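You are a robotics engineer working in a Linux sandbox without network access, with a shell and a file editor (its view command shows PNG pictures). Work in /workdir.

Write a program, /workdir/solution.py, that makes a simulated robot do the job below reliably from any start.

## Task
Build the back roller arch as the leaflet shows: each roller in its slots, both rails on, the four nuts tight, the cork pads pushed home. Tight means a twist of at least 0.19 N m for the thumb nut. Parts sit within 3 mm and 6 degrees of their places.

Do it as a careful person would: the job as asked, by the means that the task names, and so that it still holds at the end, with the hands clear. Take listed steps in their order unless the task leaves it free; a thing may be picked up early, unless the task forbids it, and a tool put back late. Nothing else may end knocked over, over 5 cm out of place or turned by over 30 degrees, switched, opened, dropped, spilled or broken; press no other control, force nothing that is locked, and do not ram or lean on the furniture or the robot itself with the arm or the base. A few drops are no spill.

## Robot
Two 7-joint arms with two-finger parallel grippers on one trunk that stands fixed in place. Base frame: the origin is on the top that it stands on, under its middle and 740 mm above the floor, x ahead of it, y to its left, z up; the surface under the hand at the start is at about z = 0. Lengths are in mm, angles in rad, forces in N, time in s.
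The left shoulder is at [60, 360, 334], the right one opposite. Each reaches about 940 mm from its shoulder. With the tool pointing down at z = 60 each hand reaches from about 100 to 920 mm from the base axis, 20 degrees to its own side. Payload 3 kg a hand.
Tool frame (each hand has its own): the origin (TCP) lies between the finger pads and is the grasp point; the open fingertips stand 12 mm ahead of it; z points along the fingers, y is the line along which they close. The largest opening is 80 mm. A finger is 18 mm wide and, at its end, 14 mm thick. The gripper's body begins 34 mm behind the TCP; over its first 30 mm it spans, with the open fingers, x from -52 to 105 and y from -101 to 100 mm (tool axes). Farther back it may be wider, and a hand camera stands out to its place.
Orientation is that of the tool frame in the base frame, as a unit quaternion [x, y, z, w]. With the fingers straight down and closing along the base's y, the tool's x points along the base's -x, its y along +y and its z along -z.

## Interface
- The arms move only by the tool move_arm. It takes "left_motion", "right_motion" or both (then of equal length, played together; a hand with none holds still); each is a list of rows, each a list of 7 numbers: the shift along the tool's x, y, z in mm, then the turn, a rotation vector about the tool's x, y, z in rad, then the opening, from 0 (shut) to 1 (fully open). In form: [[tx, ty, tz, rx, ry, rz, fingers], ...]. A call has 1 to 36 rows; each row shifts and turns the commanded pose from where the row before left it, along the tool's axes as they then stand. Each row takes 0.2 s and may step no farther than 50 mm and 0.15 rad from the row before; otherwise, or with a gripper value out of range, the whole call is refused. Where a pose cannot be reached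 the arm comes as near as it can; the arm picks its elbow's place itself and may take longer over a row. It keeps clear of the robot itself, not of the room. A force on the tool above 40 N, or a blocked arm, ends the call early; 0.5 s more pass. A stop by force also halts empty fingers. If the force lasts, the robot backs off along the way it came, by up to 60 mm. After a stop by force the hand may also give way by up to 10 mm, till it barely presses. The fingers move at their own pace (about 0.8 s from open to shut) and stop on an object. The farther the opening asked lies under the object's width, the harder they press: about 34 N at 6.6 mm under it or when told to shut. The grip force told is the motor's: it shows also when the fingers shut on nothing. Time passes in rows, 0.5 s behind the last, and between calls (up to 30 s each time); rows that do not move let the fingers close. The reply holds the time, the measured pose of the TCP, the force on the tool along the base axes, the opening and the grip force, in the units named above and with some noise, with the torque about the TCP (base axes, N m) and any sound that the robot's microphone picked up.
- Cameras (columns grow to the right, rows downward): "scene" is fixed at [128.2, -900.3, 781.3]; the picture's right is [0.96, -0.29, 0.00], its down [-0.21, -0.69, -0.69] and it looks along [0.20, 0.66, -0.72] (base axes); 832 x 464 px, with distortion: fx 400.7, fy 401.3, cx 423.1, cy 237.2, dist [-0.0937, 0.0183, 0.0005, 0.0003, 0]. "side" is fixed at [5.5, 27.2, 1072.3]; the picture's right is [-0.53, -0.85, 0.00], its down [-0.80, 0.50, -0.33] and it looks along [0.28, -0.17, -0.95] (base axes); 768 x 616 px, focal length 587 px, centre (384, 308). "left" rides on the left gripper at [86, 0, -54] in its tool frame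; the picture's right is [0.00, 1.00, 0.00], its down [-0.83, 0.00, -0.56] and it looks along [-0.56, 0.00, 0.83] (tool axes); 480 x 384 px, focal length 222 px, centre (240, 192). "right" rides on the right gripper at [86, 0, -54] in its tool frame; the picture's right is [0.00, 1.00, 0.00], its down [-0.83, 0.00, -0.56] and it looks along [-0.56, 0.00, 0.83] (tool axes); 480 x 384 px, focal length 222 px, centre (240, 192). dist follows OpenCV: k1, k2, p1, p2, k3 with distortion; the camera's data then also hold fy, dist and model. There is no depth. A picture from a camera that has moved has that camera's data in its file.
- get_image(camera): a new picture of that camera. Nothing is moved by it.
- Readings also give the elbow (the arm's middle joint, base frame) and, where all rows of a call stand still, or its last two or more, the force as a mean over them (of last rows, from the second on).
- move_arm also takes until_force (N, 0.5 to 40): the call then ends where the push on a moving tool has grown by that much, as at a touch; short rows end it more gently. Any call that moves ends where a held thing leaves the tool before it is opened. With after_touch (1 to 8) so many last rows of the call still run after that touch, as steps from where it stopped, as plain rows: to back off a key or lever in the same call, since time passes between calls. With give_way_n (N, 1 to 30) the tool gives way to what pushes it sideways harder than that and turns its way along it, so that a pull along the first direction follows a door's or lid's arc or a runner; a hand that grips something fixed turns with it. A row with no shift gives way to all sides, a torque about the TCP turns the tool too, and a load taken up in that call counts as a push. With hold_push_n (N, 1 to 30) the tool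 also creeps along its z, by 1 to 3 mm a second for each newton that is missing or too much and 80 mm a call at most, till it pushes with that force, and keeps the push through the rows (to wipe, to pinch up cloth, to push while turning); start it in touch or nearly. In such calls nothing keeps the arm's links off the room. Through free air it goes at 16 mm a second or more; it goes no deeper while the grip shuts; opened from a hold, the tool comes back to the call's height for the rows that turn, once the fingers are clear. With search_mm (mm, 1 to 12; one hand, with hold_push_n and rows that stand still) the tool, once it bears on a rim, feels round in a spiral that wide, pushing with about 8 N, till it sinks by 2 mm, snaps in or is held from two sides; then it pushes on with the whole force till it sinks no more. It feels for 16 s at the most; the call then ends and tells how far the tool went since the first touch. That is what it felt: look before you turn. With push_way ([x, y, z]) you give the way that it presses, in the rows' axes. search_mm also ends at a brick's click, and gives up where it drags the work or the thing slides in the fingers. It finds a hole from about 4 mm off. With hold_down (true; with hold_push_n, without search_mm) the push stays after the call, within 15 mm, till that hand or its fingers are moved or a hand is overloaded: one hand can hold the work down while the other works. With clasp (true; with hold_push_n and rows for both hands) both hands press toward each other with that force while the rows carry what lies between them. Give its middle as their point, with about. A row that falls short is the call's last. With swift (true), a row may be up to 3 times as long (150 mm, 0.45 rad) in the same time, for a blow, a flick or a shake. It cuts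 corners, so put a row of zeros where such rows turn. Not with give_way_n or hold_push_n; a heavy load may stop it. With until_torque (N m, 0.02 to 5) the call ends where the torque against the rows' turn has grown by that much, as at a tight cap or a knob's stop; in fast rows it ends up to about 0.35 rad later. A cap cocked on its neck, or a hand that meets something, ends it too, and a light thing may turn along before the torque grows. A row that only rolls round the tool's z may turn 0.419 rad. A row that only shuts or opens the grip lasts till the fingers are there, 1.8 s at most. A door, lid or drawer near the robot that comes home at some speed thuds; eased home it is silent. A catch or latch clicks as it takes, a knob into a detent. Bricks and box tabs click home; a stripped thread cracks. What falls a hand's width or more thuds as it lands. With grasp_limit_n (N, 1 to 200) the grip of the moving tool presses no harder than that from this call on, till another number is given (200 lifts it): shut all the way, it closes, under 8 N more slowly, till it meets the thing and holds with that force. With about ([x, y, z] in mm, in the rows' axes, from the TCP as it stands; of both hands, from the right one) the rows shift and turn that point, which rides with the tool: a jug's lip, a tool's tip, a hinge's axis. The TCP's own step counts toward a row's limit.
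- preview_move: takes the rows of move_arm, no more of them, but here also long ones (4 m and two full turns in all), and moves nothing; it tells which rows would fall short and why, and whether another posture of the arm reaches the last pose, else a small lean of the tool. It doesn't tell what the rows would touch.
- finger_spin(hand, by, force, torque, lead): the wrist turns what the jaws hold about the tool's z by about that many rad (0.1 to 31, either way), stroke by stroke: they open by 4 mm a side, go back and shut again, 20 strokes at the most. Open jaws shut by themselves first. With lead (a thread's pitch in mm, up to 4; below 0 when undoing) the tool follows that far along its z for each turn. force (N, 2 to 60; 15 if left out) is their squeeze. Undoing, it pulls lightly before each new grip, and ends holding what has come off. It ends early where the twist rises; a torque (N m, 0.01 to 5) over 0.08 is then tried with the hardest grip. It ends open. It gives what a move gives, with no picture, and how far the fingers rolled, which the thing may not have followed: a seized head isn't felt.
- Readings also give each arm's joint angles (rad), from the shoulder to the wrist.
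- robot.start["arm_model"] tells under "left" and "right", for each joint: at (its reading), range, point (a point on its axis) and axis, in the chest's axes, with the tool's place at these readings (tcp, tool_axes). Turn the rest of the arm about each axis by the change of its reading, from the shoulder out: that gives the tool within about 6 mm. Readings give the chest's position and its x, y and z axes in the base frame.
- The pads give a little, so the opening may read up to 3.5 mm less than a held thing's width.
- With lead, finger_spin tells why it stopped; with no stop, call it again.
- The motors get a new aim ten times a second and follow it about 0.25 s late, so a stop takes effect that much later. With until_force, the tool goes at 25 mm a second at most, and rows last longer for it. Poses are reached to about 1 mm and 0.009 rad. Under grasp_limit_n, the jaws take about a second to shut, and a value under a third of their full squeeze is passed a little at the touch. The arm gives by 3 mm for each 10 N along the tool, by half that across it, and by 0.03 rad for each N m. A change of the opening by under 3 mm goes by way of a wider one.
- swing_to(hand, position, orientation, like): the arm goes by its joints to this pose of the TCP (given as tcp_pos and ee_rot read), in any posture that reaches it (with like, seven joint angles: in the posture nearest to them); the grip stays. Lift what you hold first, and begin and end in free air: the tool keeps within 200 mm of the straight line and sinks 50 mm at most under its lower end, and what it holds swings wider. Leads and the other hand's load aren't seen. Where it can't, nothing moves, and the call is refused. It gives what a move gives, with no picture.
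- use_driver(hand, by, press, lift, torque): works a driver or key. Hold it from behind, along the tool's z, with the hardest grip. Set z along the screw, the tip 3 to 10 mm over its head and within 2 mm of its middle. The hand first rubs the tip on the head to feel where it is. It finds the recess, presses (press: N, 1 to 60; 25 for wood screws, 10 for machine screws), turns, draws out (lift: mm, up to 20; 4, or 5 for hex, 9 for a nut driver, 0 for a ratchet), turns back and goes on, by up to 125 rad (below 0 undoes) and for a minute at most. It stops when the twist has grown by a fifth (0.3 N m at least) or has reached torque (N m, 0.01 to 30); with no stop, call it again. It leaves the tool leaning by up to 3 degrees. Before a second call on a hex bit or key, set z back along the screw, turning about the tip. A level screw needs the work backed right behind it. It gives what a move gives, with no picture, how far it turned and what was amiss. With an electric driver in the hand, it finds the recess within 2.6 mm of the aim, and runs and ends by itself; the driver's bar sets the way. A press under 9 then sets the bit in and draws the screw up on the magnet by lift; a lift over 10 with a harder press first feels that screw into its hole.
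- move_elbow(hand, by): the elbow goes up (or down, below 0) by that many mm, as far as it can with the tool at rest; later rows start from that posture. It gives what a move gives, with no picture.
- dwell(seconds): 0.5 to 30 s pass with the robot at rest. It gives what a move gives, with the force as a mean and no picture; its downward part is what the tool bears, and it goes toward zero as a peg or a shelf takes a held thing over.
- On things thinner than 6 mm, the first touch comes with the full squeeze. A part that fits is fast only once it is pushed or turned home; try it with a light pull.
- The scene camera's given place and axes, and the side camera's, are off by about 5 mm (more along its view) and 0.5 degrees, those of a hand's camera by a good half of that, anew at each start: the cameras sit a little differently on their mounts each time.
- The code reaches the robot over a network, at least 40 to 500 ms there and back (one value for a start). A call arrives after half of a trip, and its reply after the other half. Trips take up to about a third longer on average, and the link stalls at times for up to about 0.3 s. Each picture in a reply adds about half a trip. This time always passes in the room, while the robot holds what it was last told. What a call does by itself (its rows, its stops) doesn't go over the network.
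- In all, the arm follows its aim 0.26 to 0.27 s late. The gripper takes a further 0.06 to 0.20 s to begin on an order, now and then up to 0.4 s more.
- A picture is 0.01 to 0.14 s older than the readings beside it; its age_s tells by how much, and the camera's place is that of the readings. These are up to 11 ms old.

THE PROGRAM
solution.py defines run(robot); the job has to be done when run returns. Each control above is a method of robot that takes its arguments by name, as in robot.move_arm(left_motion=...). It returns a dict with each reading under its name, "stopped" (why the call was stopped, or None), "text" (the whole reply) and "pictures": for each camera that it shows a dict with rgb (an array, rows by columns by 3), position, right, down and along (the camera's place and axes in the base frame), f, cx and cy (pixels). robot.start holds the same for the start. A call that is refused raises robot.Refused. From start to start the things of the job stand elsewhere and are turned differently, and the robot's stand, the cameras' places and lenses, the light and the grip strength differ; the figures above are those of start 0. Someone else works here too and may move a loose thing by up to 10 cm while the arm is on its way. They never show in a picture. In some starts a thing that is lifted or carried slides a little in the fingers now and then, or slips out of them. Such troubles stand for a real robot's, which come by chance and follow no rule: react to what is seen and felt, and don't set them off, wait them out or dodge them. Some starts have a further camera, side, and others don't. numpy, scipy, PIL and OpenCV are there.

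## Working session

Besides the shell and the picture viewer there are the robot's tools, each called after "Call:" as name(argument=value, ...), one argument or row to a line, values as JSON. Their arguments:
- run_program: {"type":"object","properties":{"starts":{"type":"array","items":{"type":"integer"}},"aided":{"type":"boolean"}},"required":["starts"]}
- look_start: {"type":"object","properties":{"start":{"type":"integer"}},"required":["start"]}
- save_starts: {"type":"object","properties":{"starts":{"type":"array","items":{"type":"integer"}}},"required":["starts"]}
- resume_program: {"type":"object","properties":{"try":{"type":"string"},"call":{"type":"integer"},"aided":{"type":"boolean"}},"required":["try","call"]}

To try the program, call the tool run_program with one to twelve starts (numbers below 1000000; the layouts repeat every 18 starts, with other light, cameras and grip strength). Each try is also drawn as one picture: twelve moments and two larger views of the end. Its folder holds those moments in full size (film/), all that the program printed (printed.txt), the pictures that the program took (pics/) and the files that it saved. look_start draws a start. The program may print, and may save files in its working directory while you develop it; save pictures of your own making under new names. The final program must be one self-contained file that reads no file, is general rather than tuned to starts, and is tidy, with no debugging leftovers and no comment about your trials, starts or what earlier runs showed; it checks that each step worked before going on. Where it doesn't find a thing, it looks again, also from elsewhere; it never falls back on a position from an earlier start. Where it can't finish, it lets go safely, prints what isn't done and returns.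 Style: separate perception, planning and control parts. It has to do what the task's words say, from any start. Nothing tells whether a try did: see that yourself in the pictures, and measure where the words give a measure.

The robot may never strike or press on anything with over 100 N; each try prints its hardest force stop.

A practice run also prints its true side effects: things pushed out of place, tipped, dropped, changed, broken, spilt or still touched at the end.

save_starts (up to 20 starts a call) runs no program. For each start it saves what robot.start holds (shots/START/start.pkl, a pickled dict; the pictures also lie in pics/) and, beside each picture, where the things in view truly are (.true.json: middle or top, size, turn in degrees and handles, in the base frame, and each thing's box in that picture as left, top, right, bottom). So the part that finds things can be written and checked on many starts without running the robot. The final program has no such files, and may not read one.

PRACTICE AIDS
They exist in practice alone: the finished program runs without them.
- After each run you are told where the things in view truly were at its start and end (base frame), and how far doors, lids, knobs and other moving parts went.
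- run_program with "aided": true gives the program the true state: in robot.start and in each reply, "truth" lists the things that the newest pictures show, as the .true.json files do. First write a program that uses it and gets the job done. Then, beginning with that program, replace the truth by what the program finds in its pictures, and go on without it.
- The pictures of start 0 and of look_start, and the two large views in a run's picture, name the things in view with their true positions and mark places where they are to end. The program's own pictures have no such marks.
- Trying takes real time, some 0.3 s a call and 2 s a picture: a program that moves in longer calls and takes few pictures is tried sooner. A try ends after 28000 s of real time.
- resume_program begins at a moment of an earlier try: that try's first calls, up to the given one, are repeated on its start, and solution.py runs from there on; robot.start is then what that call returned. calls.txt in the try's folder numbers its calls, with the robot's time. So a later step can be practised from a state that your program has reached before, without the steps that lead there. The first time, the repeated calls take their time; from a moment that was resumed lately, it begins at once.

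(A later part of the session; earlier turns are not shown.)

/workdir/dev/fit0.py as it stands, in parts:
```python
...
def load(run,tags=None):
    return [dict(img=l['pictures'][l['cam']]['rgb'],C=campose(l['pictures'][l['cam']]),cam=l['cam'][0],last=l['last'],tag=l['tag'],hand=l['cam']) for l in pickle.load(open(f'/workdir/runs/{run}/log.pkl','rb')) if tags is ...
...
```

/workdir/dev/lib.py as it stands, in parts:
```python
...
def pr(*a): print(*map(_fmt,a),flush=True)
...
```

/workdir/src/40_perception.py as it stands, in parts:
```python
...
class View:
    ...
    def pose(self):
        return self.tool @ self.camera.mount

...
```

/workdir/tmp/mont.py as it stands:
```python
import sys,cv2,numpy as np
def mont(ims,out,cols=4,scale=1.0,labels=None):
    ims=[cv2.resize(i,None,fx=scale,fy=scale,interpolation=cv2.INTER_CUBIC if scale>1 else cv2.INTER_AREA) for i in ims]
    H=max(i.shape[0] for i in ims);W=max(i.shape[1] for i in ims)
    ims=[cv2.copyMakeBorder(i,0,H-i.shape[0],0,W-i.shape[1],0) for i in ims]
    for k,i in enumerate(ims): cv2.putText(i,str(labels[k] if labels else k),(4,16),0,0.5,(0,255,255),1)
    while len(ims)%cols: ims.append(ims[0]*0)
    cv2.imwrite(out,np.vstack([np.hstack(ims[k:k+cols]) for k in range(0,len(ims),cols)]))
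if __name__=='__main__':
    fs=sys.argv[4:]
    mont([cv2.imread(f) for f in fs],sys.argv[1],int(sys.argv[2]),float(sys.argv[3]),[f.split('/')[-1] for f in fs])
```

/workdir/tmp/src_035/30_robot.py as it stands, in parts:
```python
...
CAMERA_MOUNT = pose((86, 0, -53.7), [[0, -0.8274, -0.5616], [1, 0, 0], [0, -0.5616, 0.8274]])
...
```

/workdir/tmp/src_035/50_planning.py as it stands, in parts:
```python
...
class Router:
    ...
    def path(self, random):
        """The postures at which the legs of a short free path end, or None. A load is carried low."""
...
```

View /workdir/tmp/m.png

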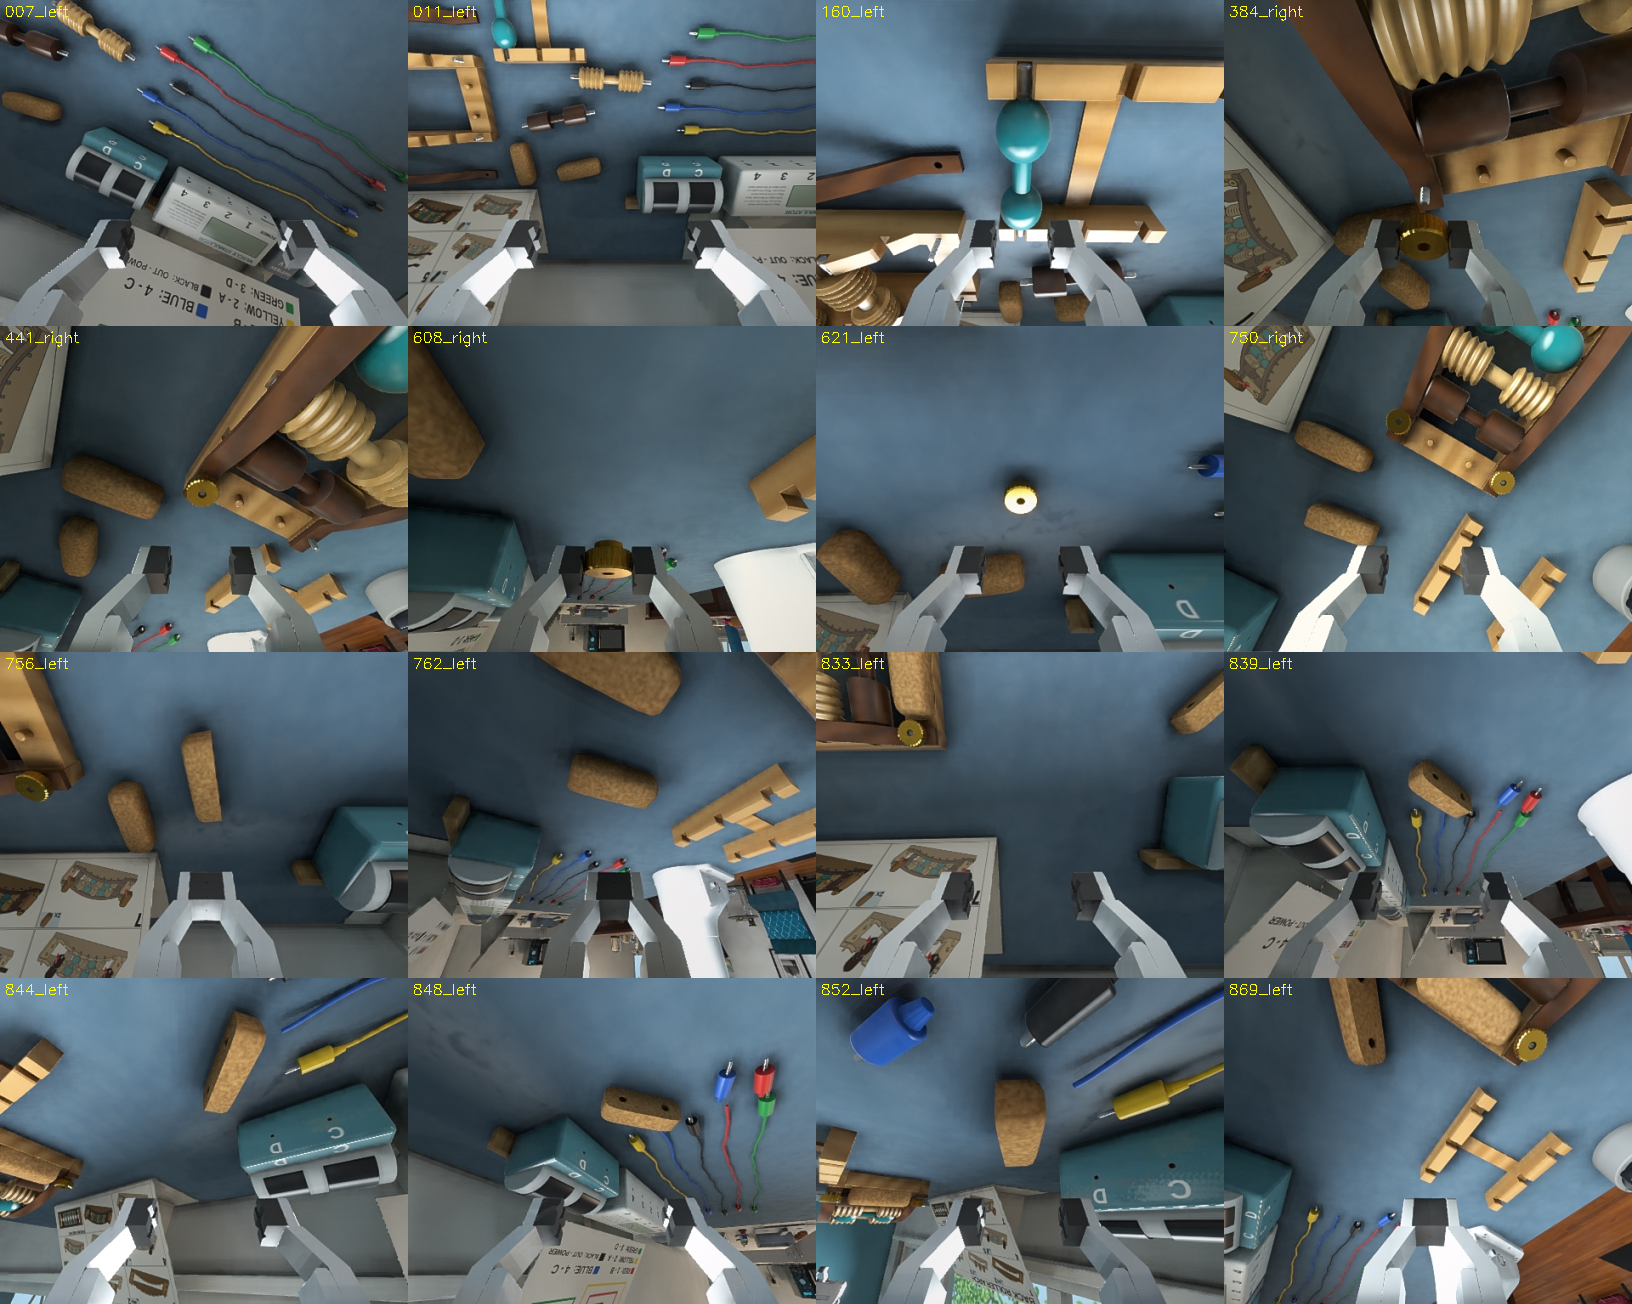

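```bash
cd /workdir; cat src/50_planning.py; sed -n 775,815p runs/041_start219/calls.txt | tr '\n' ';'; cd dev; python3 - <<'E'
from lib import *
d='/workdir/runs/041_start219/pics/'
fs=sorted(glob.glob(d+'*_left.json')+glob.glob(d+'*_right.json'),key=lambda f:int(os.path.basename(f).split('_')[0]))
for f in fs:
    j=json.load(open(f));n=int(os.path.basename(f).split('_')[0])
    R=np.column_stack([j['right'],j['down'],j['along']])@CAMERA_MOUNT[:3,:3].T;p=np.array(j['position'])-R@CAMERA_MOUNT[:3,3]
    if n>=750: pr(os.path.basename(f),pose(p,Rotation.from_matrix(R).as_matrix()))
E
```

```text
# ======================================================================================
# Planning: postures, paths and viewpoints
# ======================================================================================

ARM_MARGIN = 12.0


class Obstacles:
    """All that stands on the table, the robot's pole and feet included, as a cloud of points."""

    def __init__(self, clouds):
        points = np.vstack([ball[:3] + ball[3] * GLOBE for ball in POLE] + mirrored([COLLAR], 1) + clouds)
        self.tree = cKDTree(points, balanced_tree=False)
        self.by_y = np.ascontiguousarray(points[np.argsort(points[:, 1])].T, np.float32)

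    def gaps(self, points, reach=FAR):
        """How far each point is from the nearest obstacle, the table aside, up to a reach."""
        return np.minimum(self.tree.query(points, distance_upper_bound=reach)[0], reach)

    def hand_gap(self, tool, opening, reach=FAR):
        """How far the hand is from the nearest obstacle, the table aside, up to a reach."""
        hand, gap = hand_shape(round(opening)), reach
        corners = apply(tool, hand.corners)
        low, high = np.float32(corners.min(0) - reach), np.float32(corners.max(0) + reach)
        near = self.by_y[:, slice(*np.searchsorted(self.by_y[1], (low[1], high[1])))]
        near = near[:, (near[2] > low[2]) & (near[2] < high[2]) & (near[0] > low[0]) & (near[0] < high[0])]
        near = tool[:3, :3].T @ (near - tool[:3, 3:])
        for piece, planes in zip(hand.pieces, hand.planes):
            some = near
            for axis, (low, high) in enumerate(zip(piece.min(0) - gap, piece.max(0) + gap)):
                some = some[:, (some[axis] > low) & (some[axis] < high)]
            gap = (planes[:, :3] @ some + planes[:, 3:]).max(0).min(initial=gap)
            if gap < 0:
                break
        return gap


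def hand_floor(tool, opening):
    """The height of the hand's lowest point."""
    return apply(tool, hand_shape(round(opening)).corners)[:, 2].min()


def ball_gaps(these, those):
    """The least gap between two sets of balls, each (..., count, 4)."""
    these, those = these[..., :, None, :], those[..., None, :, :]
    return (length(these[..., :3] - those[..., :3]) - these[..., 3] - those[..., 3]).min((-1, -2))


def as_balls(points):
    return np.c_[points, np.zeros(len(points))]


class ArmPlanner:
    """Finds postures and paths for one arm while the other one stands still."""

    def __init__(self, arm, joints, obstacles, other_arm, other_joints):
        self.arm, self.joints, self.obstacles = arm, joints, obstacles
        self.other_balls = np.vstack([other_arm.base, other_arm.balls(other_joints) + (0, 0, 0, 16)])

    def robot_balls(self, posture):
        """The whole robot but for this arm's wrist and hand."""
        return np.vstack([POLE, self.other_balls, self.arm.base, self.arm.balls(posture)[self.arm.part_of_ball < 5]])

    def arm_gaps(self, postures):
        """For each posture, how near the arm comes to the robot, and its links to the room."""
        balls, part = self.arm.balls(postures), self.arm.part_of_ball
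        links, outer = balls[:, (part >= 2) & (part < 7)], balls[:, part >= 4]
        to_room = np.minimum(self.obstacles.gaps(links[..., :3], 60 + FAR), links[..., 2]) - links[..., 3]
        return np.min([to_room.min(1), ball_gaps(balls[:, part >= 1], self.other_balls),
                       ball_gaps(outer, self.arm.base), ball_gaps(outer, balls[:, part <= 1]),
                       ball_gaps(balls[:, part == 7], balls[:, part == 4])], axis=0)

    def strain(self, postures):
        """How awkward postures are: near a joint's end, or with elbow or wrist turned over."""
        room = np.minimum(postures - self.arm.low, self.arm.high - postures)
        cramped = np.maximum(0, 1 - room / (0.3, 0.3, 0.3, 0.05, 0.3, 0.2, 0.25))
        stretched = np.maximum(0, 0.9 - postures[..., 3])
        turned_over = np.maximum(0, np.abs(postures[..., [2, 4]]) - 0.9).sum(-1)
        return (3 * dot(cramped, cramped) + 20 * stretched ** 2 + 4 * turned_over
                + postures ** 2 @ (0.25, 0, 0.6, 0, 0.4, 0, 0))

    def posture(self, tool, near=None, within=np.inf, pull=0.5):
        """The best free posture for a tool pose and its cost, or None. Postures close to near are preferred."""
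        near = self.joints if near is None else near
        postures = self.arm.postures(tool)
        travel = np.abs(postures - near).max(1, initial=0)
        postures, costs = postures[travel < within], (self.strain(postures) + pull * travel)[travel < within]
        order = np.argsort(costs)
        for batch in (order[:2], order[2:32:3], order[32::6]):
            free = batch[self.arm_gaps(postures[batch]) > ARM_MARGIN] if len(batch) else batch
            if len(free):
                return postures[free[0]], costs[free[0]]
        return None

    def free_roll(self, posture, sink):
        """How far in rad the hand can roll back and on about its z, when it has sunk so far from a posture."""
        limits = []
        for way in (-1, 1):
            rolls = way * np.arange(0, 4.01, 0.2)
            postures = posture + np.outer(rolls, np.eye(7)[6] * self.arm.sign)
            free = ((postures[:, 6] > self.arm.low[6] + 0.3) & (postures[:, 6] < self.arm.high[6] - 0.3)
                    & (self.arm_gaps(postures) > ARM_MARGIN)
                    & [self.obstacles.hand_gap(shift(z=-sink) @ tool, 20, 5) > 4 for tool in self.arm.tool(postures)])
            limits.append(rolls[np.argmin(np.r_[free[1:], False])])
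        return limits

    def viewpoints(self, target, distance, opening, unlike=(), slants=(0, 22, 40)):
        """Tool poses with postures from which the hand's camera sees the target, the handiest first.

        They differ as far as is easy from the tool poses in unlike. A slant is the view's angle from straight down.
        """
        sight = unit((-0.41, 0, 0.912))
        found = []
        for yaw, slant in itertools.product(range(0, 360, 30), slants):
            tool = turn(z=yaw) @ turn(y=24 - slant) @ DOWN
            tool[:3, 3] = target - apply(tool, distance * sight + CAMERA_MOUNT[:3, 3])
            if min(hand_floor(tool, opening), self.obstacles.hand_gap(tool, opening)) < FAR:
                continue
            choice = self.posture(tool)
            if choice:
                line = np.linspace(target, apply(tool, CAMERA_MOUNT[:3, 3]), 20)[2:]
                hidden = (ball_gaps(as_balls(line), self.robot_balls(choice[0])) < 5
                          or self.obstacles.gaps(line[4:]).min() < 10)
                alike = sum(max(0, 1 - difference(tool, other)[1] / 100) for other in unlike)
                found.append((choice[1] + 6 * alike + 20 * hidden, len(found), tool, choice[0]))
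        return [(tool, joints) for _, _, tool, joints in sorted(found)]


class Router:
    """Finds a path of straight legs in joint space on which hand and load keep a margin to everything.

    The load is a set of points in the tool frame. Only towards the start and the goal may the margin taper off.
    """
    MOST_TRIES = 700

    def __init__(self, planner, goal, opening, load, margin):
        self.planner, self.arm, self.start, self.goal = planner, planner.arm, planner.joints, goal
        self.opening, self.load, self.margin = opening, load, margin
        self.extremes = spread_out(np.vstack([hand_shape(round(opening)).corners, load]), 8)
        self.ends = [(apply(self.arm.tool(end), self.extremes), self.gap(end)) for end in (self.start, goal)]
        self.arm_gaps = planner.arm_gaps(np.array([self.start, goal]))

    def gap(self, posture):
        tool, obstacles = self.arm.tool(posture), self.planner.obstacles
        gaps = [obstacles.hand_gap(tool, self.opening, self.margin), hand_floor(tool, self.opening)]
        if len(self.load):
            carried = apply(tool, self.load)
            gaps += [obstacles.gaps(carried, self.margin).min(), carried[:, 2].min(),
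                     ball_gaps(as_balls(carried[::3]), self.planner.robot_balls(posture)) - 5]
        return min(gaps)

    def has_room(self, posture):
        points = apply(self.arm.tool(posture), self.extremes)
        needed = min(gap - 3 + length(points - end).max() * self.margin / 160 for end, gap in self.ends)
        return self.gap(posture) >= min(needed, self.margin)

    def leg_is_free(self, a, b, step=0.035):
        postures = np.linspace(a, b, 3 + int(np.abs(b - a).max() / step))
        points = self.arm.tool(postures)[:, :3, 3]
        coarse_first = sorted(range(1, len(postures) - 1), key=lambda i: -(i & -i))
        return (points[:, 2].min() > points[[0, -1], 2].min() - 40
                and length(points - np.linspace(points[0], points[-1], len(points))).max() < 170
                and all(self.has_room(postures[i]) for i in coarse_first)
                and self.planner.arm_gaps(postures[1::2]).min() > min(ARM_MARGIN, *self.arm_gaps) - 1)

    def waypoints(self, random):
        """Postures by way of which the arm might go: above the direct path, drawn in from it, and at random."""
        found = []
        for share in np.linspace(0, 1, 5):
            near = self.start + share * (self.goal - self.start)
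            tool = self.arm.tool(near)
            point, outwards = tool[:3, 3], unit(tool[:2, 3] - self.arm.shoulder[:2])
            points = [point + up * UP for up in (50, 110, 220)]
            points += [(*self.arm.shoulder[:2] + out * outwards, z) for out, z in ((400, 240), (320, 260), (290, 400))]
            if share in (0, 1):
                points += list(point + random.uniform((-150, -130, 30), (100, 130, 200), (7, 3)))
                points += list(apply(tool, [(0, 0, -70), (0, 0, -160)])) if tool[2, 2] > -0.9 else []
            found += [choice[0] for point in points
                      if (choice := self.planner.posture(pose(point, tool[:3, :3]), near, pull=1))]
        centres = self.start + random.random((200, 1)) * (self.goal - self.start)
        scattered = np.clip(centres + random.normal(0, 0.5, (200, 7)), self.arm.low + 0.1, self.arm.high - 0.1)
        tools = self.arm.tool(scattered)
        scattered = scattered[(np.abs(tools[:, 2, 3] - 310) < 190) & (tools[:, 2, 2] < -0.5)][:30]
        found += list(scattered[self.planner.arm_gaps(scattered) > FAR - 1]) if len(scattered) else []
        return [posture for posture in found if self.arm.tool(posture)[2, 3] < 540 and self.has_room(posture)]

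    def path(self, random):
        """The postures at which the legs of a short free path end, or None. A load is carried low."""
        if min(self.arm_gaps[1], self.ends[1][1]) < 0:
            return None
        if self.leg_is_free(self.start, self.goal):
            return [self.goal]
        nodes = [self.start, self.goal] + self.waypoints(random)
        efforts = 0.5 + length((np.array(nodes)[:, None] - nodes) * (1, 1.3, 0.8, 1, 0.5, 0.5, 0.4))
        if len(self.load):
            heights = self.arm.tool(nodes)[:, 2, 3]
            efforts += (heights + heights[:, None]) / 200

        @lru_cache(maxsize=None)
        def is_free(a, b, step):
            return self.leg_is_free(nodes[a], nodes[b], step)

        for _ in range(self.MOST_TRIES):
            towards_goal, path = dijkstra(efforts, indices=1, return_predecessors=True)[1], [0]
            while path[-1] > -1:
                path.append(towards_goal[path[-1]])
            legs = list(zip(path, path[1:-1]))
            blocked = next(((a, b) for step in (0.25, 0.035) for a, b in legs if not is_free(a, b, step)), None)
            if not blocked:
                return [nodes[b] for _, b in legs] or None
            efforts[blocked] = efforts[blocked[::-1]] = np.inf
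        return None


def route(planner, goal, opening, load, random):
    """A path with a wide margin if there is one, else with a narrow one, else None."""
    paths = (Router(planner, goal, opening, load, margin).path(random) for margin in (40.0, 25.0, 14.0))
    return next(filter(None, paths), None)
775 1446.2 s swing_to;776 1447.1 s move_arm;777 1447.3 s get_image;778 1450.1 s swing_to;779 1453.2 s swing_to;780 1454.6 s swing_to;781 1455.5 s move_arm;782 1455.7 s get_image;783 1457.9 s swing_to;784 1460.9 s swing_to;785 1461.9 s move_arm;786 1462.1 s get_image;787 1468.2 s move_arm;788 1476.0 s swing_to;789 1476.9 s move_arm;790 1477.2 s get_image;791 1478.4 s move_arm;792 1480.1 s move_arm;793 1481.9 s move_arm;794 1483.0 s move_arm;795 1485.7 s move_arm;796 1486.7 s move_arm;797 1489.8 s swing_to;798 1494.7 s move_arm;799 1496.1 s move_arm;800 1498.5 s swing_to;801 1499.4 s move_arm;802 1499.7 s get_image;803 1502.2 s swing_to;804 1503.1 s move_arm;805 1503.3 s get_image;806 1506.0 s swing_to;807 1507.0 s move_arm;808 1507.2 s get_image;809 1510.2 s swing_to;810 1511.1 s move_arm;811 1511.3 s get_image;812 1516.3 s swing_to;813 1517.3 s move_arm;814 1517.5 s get_image;815 1549.1 s move_arm;750_right.json <317.2 47.1 175.9|119.7 23.9 -0.2>
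756_left.json <400.8 135.0 145.9|0.2 -1.1 -0.1>
759_left.json <397.9 133.7 145.5|-119.9 -1.0 -0.2>
762_left.json <419.8 98.7 138.9|120.3 -21.2 -0.1>
767_left.json <452.8 49.2 74.6|4.9 0.1 -0.0>
777_left.json <323.7 -17.0 144.1|-179.0 -0.2 0.1>
781_left.json <323.8 -15.4 66.9|-179.5 0.3 -0.2>
796_right.json <324.0 -16.7 117.1|90.4 -0.1 -0.0>
803_left.json <426.2 137.3 80.9|9.3 40.0 0.3>
815_left.json <465.0 14.1 320.2|-6.0 26.9 -52.7>
817_right.json <376.9 -98.5 379.3|173.9 26.8 -52.8>
833_left.json <497.7 98.9 175.9|-0.2 24.1 -0.0>
836_left.json <413.8 50.0 176.3|-120.0 23.7 -0.2>
839_left.json <360.3 248.8 155.3|89.8 -21.1 0.3>
844_left.json <323.8 312.0 155.4|-30.0 -21.0 -0.2>
848_left.json <339.4 255.0 155.5|60.0 -20.9 -0.2>
852_left.json <325.4 347.3 81.2|-45.5 -32.9 -0.0>
866_left.json <357.8 133.8 170.7|-150.1 -16.2 0.0>
869_left.json <303.7 85.3 183.7|120.2 1.7 -0.0>
872_left.json <410.0 42.7 145.9|119.9 -0.9 -0.1>
875_left.json <432.1 77.6 138.3|-119.9 -21.2 -0.2>
878_left.json <413.4 40.8 145.9|-0.2 -1.2 -0.1>
882_left.json <401.3 61.6 80.0|-57.6 1.0 -9.7>
893_left.json <442.7 121.0 72.7|-179.7 -0.1 0.1>
901_left.json <435.0 120.0 183.9|180.0 2.0 0.0>
904_left.json <384.6 181.2 170.3|-60.0 -16.1 0.1>
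907_left.json <421.6 118.3 144.9|-60.0 -1.0 -0.1>
910_left.json <419.1 120.3 144.9|-179.9 -0.9 0.0>
913_left.json <421.6 121.8 144.9|60.0 -1.0 -0.0>
920_right.json <447.9 122.5 85.8|-0.2 40.0 -10.2>
933_left.json <404.8 114.7 370.1|38.4 22.9 -58.9>
935_right.json <435.3 -28.2 322.5|-135.7 31.0 -56.0>
946_left.json <407.3 96.7 69.5|-120.0 39.8 0.0>
954_left.json <420.6 63.9 175.7|-89.9 24.0 -0.1>
957_left.json <468.9 148.0 176.4|29.9 24.0 -0.0>
960_left.json <422.3 116.9 144.8|30.0 -1.0 -0.0>
963_left.json <420.9 114.6 144.9|-90.0 -1.0 -0.2>
966_left.json <419.3 117.0 144.9|149.9 -1.1 0.0>
969_left.json <422.1 119.1 78.7|60.2 0.0 0.2>
980_left.json <326.7 -350.1 148.0|-179.4 0.1 -0.1>
983_left.json <328.1 -350.3 72.2|-179.4 -0.4 0.1>
995_left.json <327.8 -350.2 116.6|-89.3 -0.1 -0.1>
```

```bash
cd /workdir; cat src/70_skills.py
```

```text
# ======================================================================================
# The job: single moves with a part
# ======================================================================================

SLIDES = [np.array((x, 0, z, 0, 0, 0)) for x in both_ways(5, 11) for z in (0, 6)]
SAGS = [np.array((0, 0, z, 0, pitch, 0)) for z in (0, 6, 12) for pitch in both_ways(0, 6, 13, 22)]
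PROBES = 2 * [(0, 0)] + [radius * turn(z=first + yaw)[:2, 0] for radius, first in ((1.2, 0), (1.6, 45), (2.2, 0))
                         for yaw in (0, 180, 90, 270)]
SNUG, TIGHT, MOST_TURNING = 0.15, 0.2, 80.0


class Fitter:
    """Carries out planned moves and checks each. One that fails raises a Setback, with the hand in free air."""

    def __init__(self, rig):
        self.rig, self.scene, self.failures = rig, rig.scene, {side: [] for side in SIDES}
        self.slack_nuts = 0

    def planner(self, body, seats=()):
        return PartPlanner(self.scene, self.rig.arms, self.failures, body, seats)

    def fail(self, reach, reason):
        self.failures[reach.side].append(reach.tool)
        raise Setback(reason)

    def go(self, reach, tool, joints):
        """Makes room for a reach and travels to one of its ends."""
        self.rig.make_room(reach.side)
        try:
            arrived = self.rig.travel(reach.side, tool, joints)
        except Bump:
            self.failures[reach.side] += 2 * [reach.tool]
            raise
        if not arrived:
            self.fail(reach, 'an arm found no way')

    def sight(self, side, body):
        """Measures a lying part from close by. Gives the correction of its pose."""
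        before, view = body.pose, self.rig.view(side)
        if body in self.scene.bodies and not self.scene.remeasure(body, [view]):
            self.scene.lose(body)
        if self.scene.lost or difference(before, body.pose)[0] > 5:
            raise Setback('something has been moved')
        if body.kind is NUT:
            body.pose = pose(body.pose[:3, 3], before[:3, :3])
        return body.pose @ inverse(before)

    def shove(self, plan):
        """Slides a thing along the table, pushed by the shut fingertips or pinched between them."""
        hand, body = self.rig.hands[plan.start.side], plan.body
        hand.open_to(plan.start.opening)
        self.go(plan.start, raised(plan.start.tool), plan.start.raised)
        correction = self.sight(hand.side, body)
        start = correction @ plan.start.tool
        way = correction[:3, :3] @ (plan.way + RUN_UP * unit(plan.way))
        done = hand.move(raised(start)) and hand.creep(start)
        if done:
            hand.open_to(0)
            done = hand.creep(shift(*way) @ start, force=30 if body is self.scene.frame else 16)
            hand.open_to(plan.start.opening)
        gone = max(0, dot(hand.tool[:3, 3] - start[:3, 3], unit(way)) - RUN_UP)
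        body.pose = shift(*gone * unit(way)) @ body.pose
        hand.move(shift(*-min(gone, 3) * unit(way)) @ hand.aim)
        hand.move(raised(hand.aim), step=15)
        self.scene.lose(body)
        if not done and gone < 20:
            self.fail(plan.start, f'a {body.kind.name} could not be slid along')

    def pick(self, body, reach):
        """Grips a lying part and lifts it."""
        hand = self.rig.hands[reach.side]
        hand.open_to(reach.opening)
        self.go(reach, backed(reach.tool), reach.backed)
        tool, upright = self.sight(hand.side, body) @ reach.tool, not body.has_fallen
        there = (hand.move(backed(tool, 25), step=10) and hand.creep(backed(tool, 0), force=4)
                 and hand.creep(tool, force=4, speed=20))
        if there:
            hand.open_to(0)
        if not there or not is_held(body.kind, inverse(tool) @ body.pose, hand.gap):
            hand.withdraw(reach.opening)
            self.scene.lose(body)
            self.fail(reach, f'a {body.kind.name} could not be gripped')
        self.rig.take(hand.side, body, hand.tool)
        gap, lifted = hand.gap, hand.creep(raised(tool), force=5 if body.kind is NUT else 12)
        hand.rest(1 if lifted else 4)
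        self.rig.check_load()
        # The fingers close further on a pad that has slid down till they only hold its rounded top.
        if not lifted or (body.kind is PAD and upright and hand.gap < gap - 1):
            hand.creep(tool)
            self.let_go(reach.opening)
            self.scene.lose(body)
            self.fail(reach, f'a {body.kind.name} could not be lifted')

    def let_go(self, opening):
        hand, self.rig.load = self.rig.hands[self.rig.load.side], None
        hand.withdraw(opening)

    def measure_load(self, views):
        """Measures how the part lies in the fingers, since it may have slid or turned."""
        side, body, in_hand = self.rig.load
        tool = next(view.tool for view in views if view.camera is self.scene.cameras[side])
        leeway, nudges = {NUT: (NUT_IN_HAND, SAGS), RAIL: (RAIL_IN_HAND, SAGS)}.get(body.kind, (IN_HAND, SAGS + SLIDES))
        if body.kind is RAIL and len(views) > 1:
            flat_on_pads = np.eye(6)[3] * (45 - (np.degrees(np.arctan2(in_hand[2, 1], in_hand[1, 1])) + 45) % 90)
            leeway, nudges = RAIL_WATCHED, SAGS + SLIDES + [flat_on_pads]
        if self.scene.remeasure(body, views, leeway, tool, nudges):
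            # A nut's height is known better from the table that it lay on, unless it has clearly slid.
            if body.kind is not NUT or difference(tool @ in_hand, body.pose)[0] > 1.8:
                self.rig.take(side, body, tool)

    def tool_for(self, place, like):
        """The tool pose that brings the carried part to a place, as much like a given one as the part allows."""
        _, body, in_hand = self.rig.load
        turns = [flip.pose for flip in FLIPS]
        if body.kind.spin_axis is not None:
            turns = [flip @ turn(*spin * np.eye(3)[body.kind.spin_axis]) for flip in turns for spin in range(360)]
        return max((place @ twist @ inverse(in_hand) for twist in turns),
                   key=lambda tool: np.trace(tool[:3, :3].T @ like[:3, :3]))

    def lay_down(self, reach, place):
        """Sets the carried part down on the table."""
        hand, body = self.rig.hands[reach.side], self.rig.load.body
        self.go(reach, raised(reach.tool), reach.raised)
        self.measure_load([self.rig.view(hand.side)])
        tool = self.tool_for(place, reach.tool)
        if hand.move(shift(z=40) @ tool, step=20) and hand.creep(shift(z=6) @ tool, force=4):
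            hand.creep(shift(z=-2) @ tool, force=3, speed=8)
        self.rig.check_load()
        self.let_go(reach.opening)
        touched_early, body.pose = body.pose[2, 3] > place[2, 3] + 3, place
        if touched_early:
            self.scene.lose(body)

    def hand_over(self, plan):
        """Passes the carried part to the other hand."""
        giver, taker, body = self.rig.hands[plan.give.side], self.rig.hands[plan.take.side], plan.body
        opening, away = HANDLING[body.kind].opening + 8, shift(z=-STAND_OFF)
        self.go(plan.give, plan.give.tool, plan.give.joints)
        taker.open_to(opening)
        if not self.rig.travel(taker.side, plan.take.tool @ away, plan.take.backed):
            self.fail(plan.take, 'an arm found no way')
        self.measure_load(self.rig.glance(body.middle))
        tool = body.pose @ inverse(plan.place) @ plan.take.tool
        there = taker.move(tool @ shift(z=-45), step=10) and taker.creep(tool, force=4, speed=20)
        if there:
            taker.open_to(0)
        taken = there and is_held(body.kind, inverse(tool) @ body.pose, taker.gap)
        if taken:
            self.rig.take(taker.side, body, tool)
        emptied = giver if taken else taker
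        emptied.open_to(opening)
        emptied.move(emptied.aim @ away, step=10)
        self.rig.check_load()
        if not taken:
            self.fail(plan.take, f'a {body.kind.name} could not be handed over')

    def watch_rail(self, side):
        """Views of the carried rail's nearer end by the other hand, since the fingers hide it from their own."""
        rail, watcher, views = self.rig.load.body, OTHER[side], []
        ends = apply(rail.pose, [(x, 0, 0) for x in both_ways(STUD_X - 10)])
        end = min(ends, key=lambda point: length(point - self.rig.arms[watcher].shoulder))
        for distance in (170, 190, 260, 330):
            if len(views) < 2:
                views += self.rig.look(watcher, end, distance, views, slants=(30, 45, 60))
        return views

    def is_as_planned(self, reach, seat):
        """Whether the frame and the part in the fingers are still about as they were when a reach was planned."""
        place = shift(z=HANDLING[self.rig.load.body.kind].drop) @ self.scene.frame.pose @ seat
        return np.all(np.less(difference(self.tool_for(place, reach.tool), reach.tool), (8, 5)))

    def aim_at_seat(self, reach, seat):
        """Measures the frame and the part over it. Gives the tool pose that has the part on its seat."""
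        views = self.watch_rail(reach.side) if self.rig.load.body.kind is RAIL else []
        views.append(self.rig.view(reach.side))
        self.measure_load(views)
        self.scene.remeasure(self.scene.frame, views)
        return self.tool_for(self.scene.frame.pose @ seat, reach.tool)

    def come_to_seat(self, reach, seat):
        """Brings the carried part over its seat and checks that all is still as planned."""
        hand, frame, high = self.rig.hands[reach.side], self.scene.frame, raised(raised(reach.tool))
        posture = self.rig.planner(hand.side).posture(high, reach.raised, within=0.7, pull=3)
        self.go(reach, *((high, posture[0]) if posture and posture[1] < 5 else (raised(reach.tool), reach.raised)))
        view = self.rig.view(hand.side)
        self.measure_load([view])
        if not (self.scene.remeasure(frame, [view])
                or self.scene.find_frame_again(self.rig.look_around(frame.middle, (330, 330)))):
            raise Setback('the frame is not where it was')
        if not self.is_as_planned(reach, seat) or difference(view.tool, hand.tool)[0] > 5:
            raise Setback('the frame or the part in the fingers has shifted')

    def is_caught(self, seat):
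        """Whether the lowered part has gone far enough in; a rail, which can tip, has to be looked at for that."""
        body, place = self.rig.load.body, self.scene.frame.pose @ seat
        if body.kind is RAIL and body.pose[2, 3] - place[2, 3] < HANDLING[RAIL].caught:
            self.measure_load(self.rig.glance(body.middle))
        ends = [(x, 0, 0) for x in both_ways(STUD_X if body.kind is RAIL else 0)]
        heights = (apply(body.pose, ends) - apply(place, ends))[:, 2]
        note('  lowered', heights, self.rig.hands[self.rig.load.side].stopped)  # dev
        return heights.mean() < HANDLING[body.kind].caught and heights.max() < HANDLING[body.kind].caught + 1.5

    def lower_onto_seat(self, reach, seat):
        """Lowers the carried part into its slots or onto its studs or pegs, feeling for them if need be."""
        hand, body = self.rig.hands[reach.side], self.rig.load.body
        handling, home = HANDLING[body.kind], self.tool_for(self.scene.frame.pose @ seat, reach.tool)
        hand.move(shift(z=handling.clear + 10) @ home, step=20)
        for count, probe in enumerate(PROBES):
            if count in (0, 1, 6, 10) or body.kind is RAIL:
                home = self.aim_at_seat(reach, seat)
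            goal = shift(*(self.scene.frame.pose @ seat)[:3, :2] @ probe) @ home
            if not self.is_as_planned(reach, seat) or not hand.move(shift(z=handling.clear) @ goal, step=10):
                break
            hand.creep(shift(z=handling.drop - 0.5) @ goal, force=8, speed=10)
            self.rig.check_load()
            if self.is_caught(seat):
                return
            hand.creep(shift(z=handling.clear + 6) @ goal, force=12)
        hand.move(raised(hand.aim), step=15)
        self.fail(reach, f'a {body.kind.name} would not go onto its seat')

    def regrip_nut(self, hand, first):
        """Opens the fingers, rolls back to the pose at which a stroke begins and shuts them; True if on the nut."""
        hand.open_to(HANDLING[NUT].release)
        rolled = (heading(inverse(first) @ hand.aim) + 60) % 360 - 60
        hand.play(hand.rows_to(shift(z=4) @ first @ turn(z=rolled)) + hand.roll_rows(-np.radians(rolled))
                  + hand.rows_to(first))
        hand.open_to(0)
        return abs(hand.gap - HANDLING[NUT].width) < 3

    def screw(self, hand, stud):
        """Runs the nut between the fingers down its stud and tightens it; True if the twist showed it tight."""
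        back, on = self.rig.planner(hand.side).free_roll(hand.joints, 0)
        back, self.rig.load = max(back, min(on, 2) - 4), None
        stroke = np.clip(on - back, 0.4, 4)
        first = shift(*stud[:2, 3], SCREWING_HEIGHT) @ turn(z=heading(hand.aim @ DOWN) - np.degrees(back)) @ DOWN
        snug, turned = False, 0.0
        while not snug and turned < MOST_TURNING and self.regrip_nut(hand, first):
            snug, turned = hand.roll_until(stroke, SNUG, step=0.26), turned + stroke
        tight = snug and any(self.regrip_nut(hand, first) and hand.roll_until(min(stroke, 1.4), TIGHT, step=step)
                             for step in (0.04, 0.08, 0.2, 0.401))
        # A stop lets the hand spring back a little, so the last stroke runs on until the fingers slip.
        if snug and self.regrip_nut(hand, first):
            hand.play(hand.roll_rows(min(stroke, 1.2), step=0.401))
        note('  screwed', turned, (back, on), snug, tight, hand.read('gripper_force'))  # dev
        hand.withdraw(HANDLING[NUT].release)
        return tight

    def screw_again(self, reach, stud):
        """Goes back to a nut that is on its stud but not yet down or tight."""
        hand = self.rig.hands[reach.side]
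        hand.open_to(HANDLING[NUT].release)
        self.go(reach, backed(reach.tool), reach.backed)
        if hand.creep(reach.tool):
            return self.screw(hand, stud)
        hand.withdraw(HANDLING[NUT].release)
        return False

    def press_home(self, body, seat):
        """Presses a part down with the shut fingertips. Gives how high it then stands over its seat."""
        place = self.scene.frame.pose @ seat
        outwards = 4 * np.sign(seat[1, 3]) if body.kind is RAIL else 0
        reach = self.planner(body).press(place @ shift(0, outwards, body.kind.corners[:, 2].max()))
        if not reach:
            return np.inf
        hand = self.rig.hands[reach.side]
        hand.open_to(0)
        self.go(reach, raised(reach.tool), reach.raised)
        if hand.move(shift(z=25) @ reach.tool, step=15) and hand.creep(shift(z=9) @ reach.tool):
            hand.creep(shift(z=-12) @ reach.tool, force=26 if body.kind is PAD else 10, speed=8)
        height = hand.tool[2, 3] - reach.tool[2, 3]
        note('  pressed', height, hand.read('force'))  # dev
        hand.move(raised(reach.tool), step=15)
        return height

    def offset(self, body, seat):
        """How far in mm and degrees a part is off a seat."""
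        place, axis = self.scene.frame.pose @ seat, body.kind.spin_axis
        if axis is not None:
            return difference(place, body.pose)[0], angle(place[:3, axis], body.pose[:3, axis])
        ends = [(x, 0, 0) for x in both_ways(0.8 * body.kind.radius)]
        return length(apply(body.pose, ends) - apply(place, ends)).max(), difference(place, body.pose)[1]

    def seat_error(self, body, seat, views):
        """How far the views show a part to be off a seat."""
        place = self.scene.frame.pose @ seat
        body.pose, body.seat = place, None
        seen = self.scene.remeasure(body, views, ON_SEAT, place, [np.eye(6)[2] * z for z in (5, 10, 17)])
        return self.offset(body, seat) if seen else (np.inf, np.inf)

    def confirm(self, body, seat):
        """Whether a part is seen on its seat. It is lost if it isn't seen near there at all."""
        for again in (False, True):
            middle = apply(self.scene.frame.pose @ seat, body.kind.middle)
            views = self.rig.look_around(middle, (200, 200, 240), slants=(30, 45)) if again else self.rig.glance(middle)
            self.scene.remeasure(self.scene.frame, views)
            error = self.seat_error(body, seat, views)
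            note('  seat error', error)  # dev
            if np.all(np.less(error, (2.5, 4) if again else (1.8, 3))):
                return True
        if np.isinf(error[0]):
            self.scene.lose(body)
        return False

    def build_in(self, reach, seat):
        """Fits the carried part to its seat."""
        body, fast = self.rig.load.body, True
        self.come_to_seat(reach, seat)
        self.lower_onto_seat(reach, seat)
        if body.kind is NUT:
            fast = self.screw(self.rig.hands[reach.side], self.scene.frame.pose @ seat)
        else:
            self.let_go(HANDLING[body.kind].release)
        body.pose = self.scene.frame.pose @ seat
        for attempt in range(1 if body.kind in ROLLERS else 3):
            if body.kind is PAD or (attempt and body.kind is RAIL):
                self.press_home(body, seat)
            elif attempt:
                fast = self.screw_again(reach, self.scene.frame.pose @ seat)
            if self.confirm(body, seat) and (fast or attempt == 2):
                body.pose, body.seat = self.scene.frame.pose @ seat, seat
                self.slack_nuts += not fast
                return
            if body not in self.scene.bodies or self.offset(body, seat)[1] > (6 if body.kind is NUT else 2.5):
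                break
        self.fail(reach, f'a {body.kind.name} does not sit right')

    def transfer(self, plan):
        """Picks a part up, puts it somewhere, or both. One that is laid down after a mishap is looked at anew."""
        if plan.pick:
            self.pick(plan.body, plan.pick)
        if plan.seat is not None:
            self.build_in(plan.put, plan.seat)
        elif plan.put:
            self.lay_down(plan.put, plan.place)
            if not plan.pick:
                self.scene.lose(plan.body)

    def carry_out(self, plan):
        {Transfer: self.transfer, Shove: self.shove, Handover: self.hand_over}[type(plan)](plan)

    def give_up_load(self):
        """Lowers a part that is still in hand until something bears it, and lets it go."""
        side, body, in_hand = self.rig.load
        hand = self.rig.hands[side]
        hand.creep(shift(z=-body.cloud[:, 2].min() - 2) @ hand.aim, force=3, speed=20)
        self.let_go(opening_for(body.kind, inverse(in_hand)))
```

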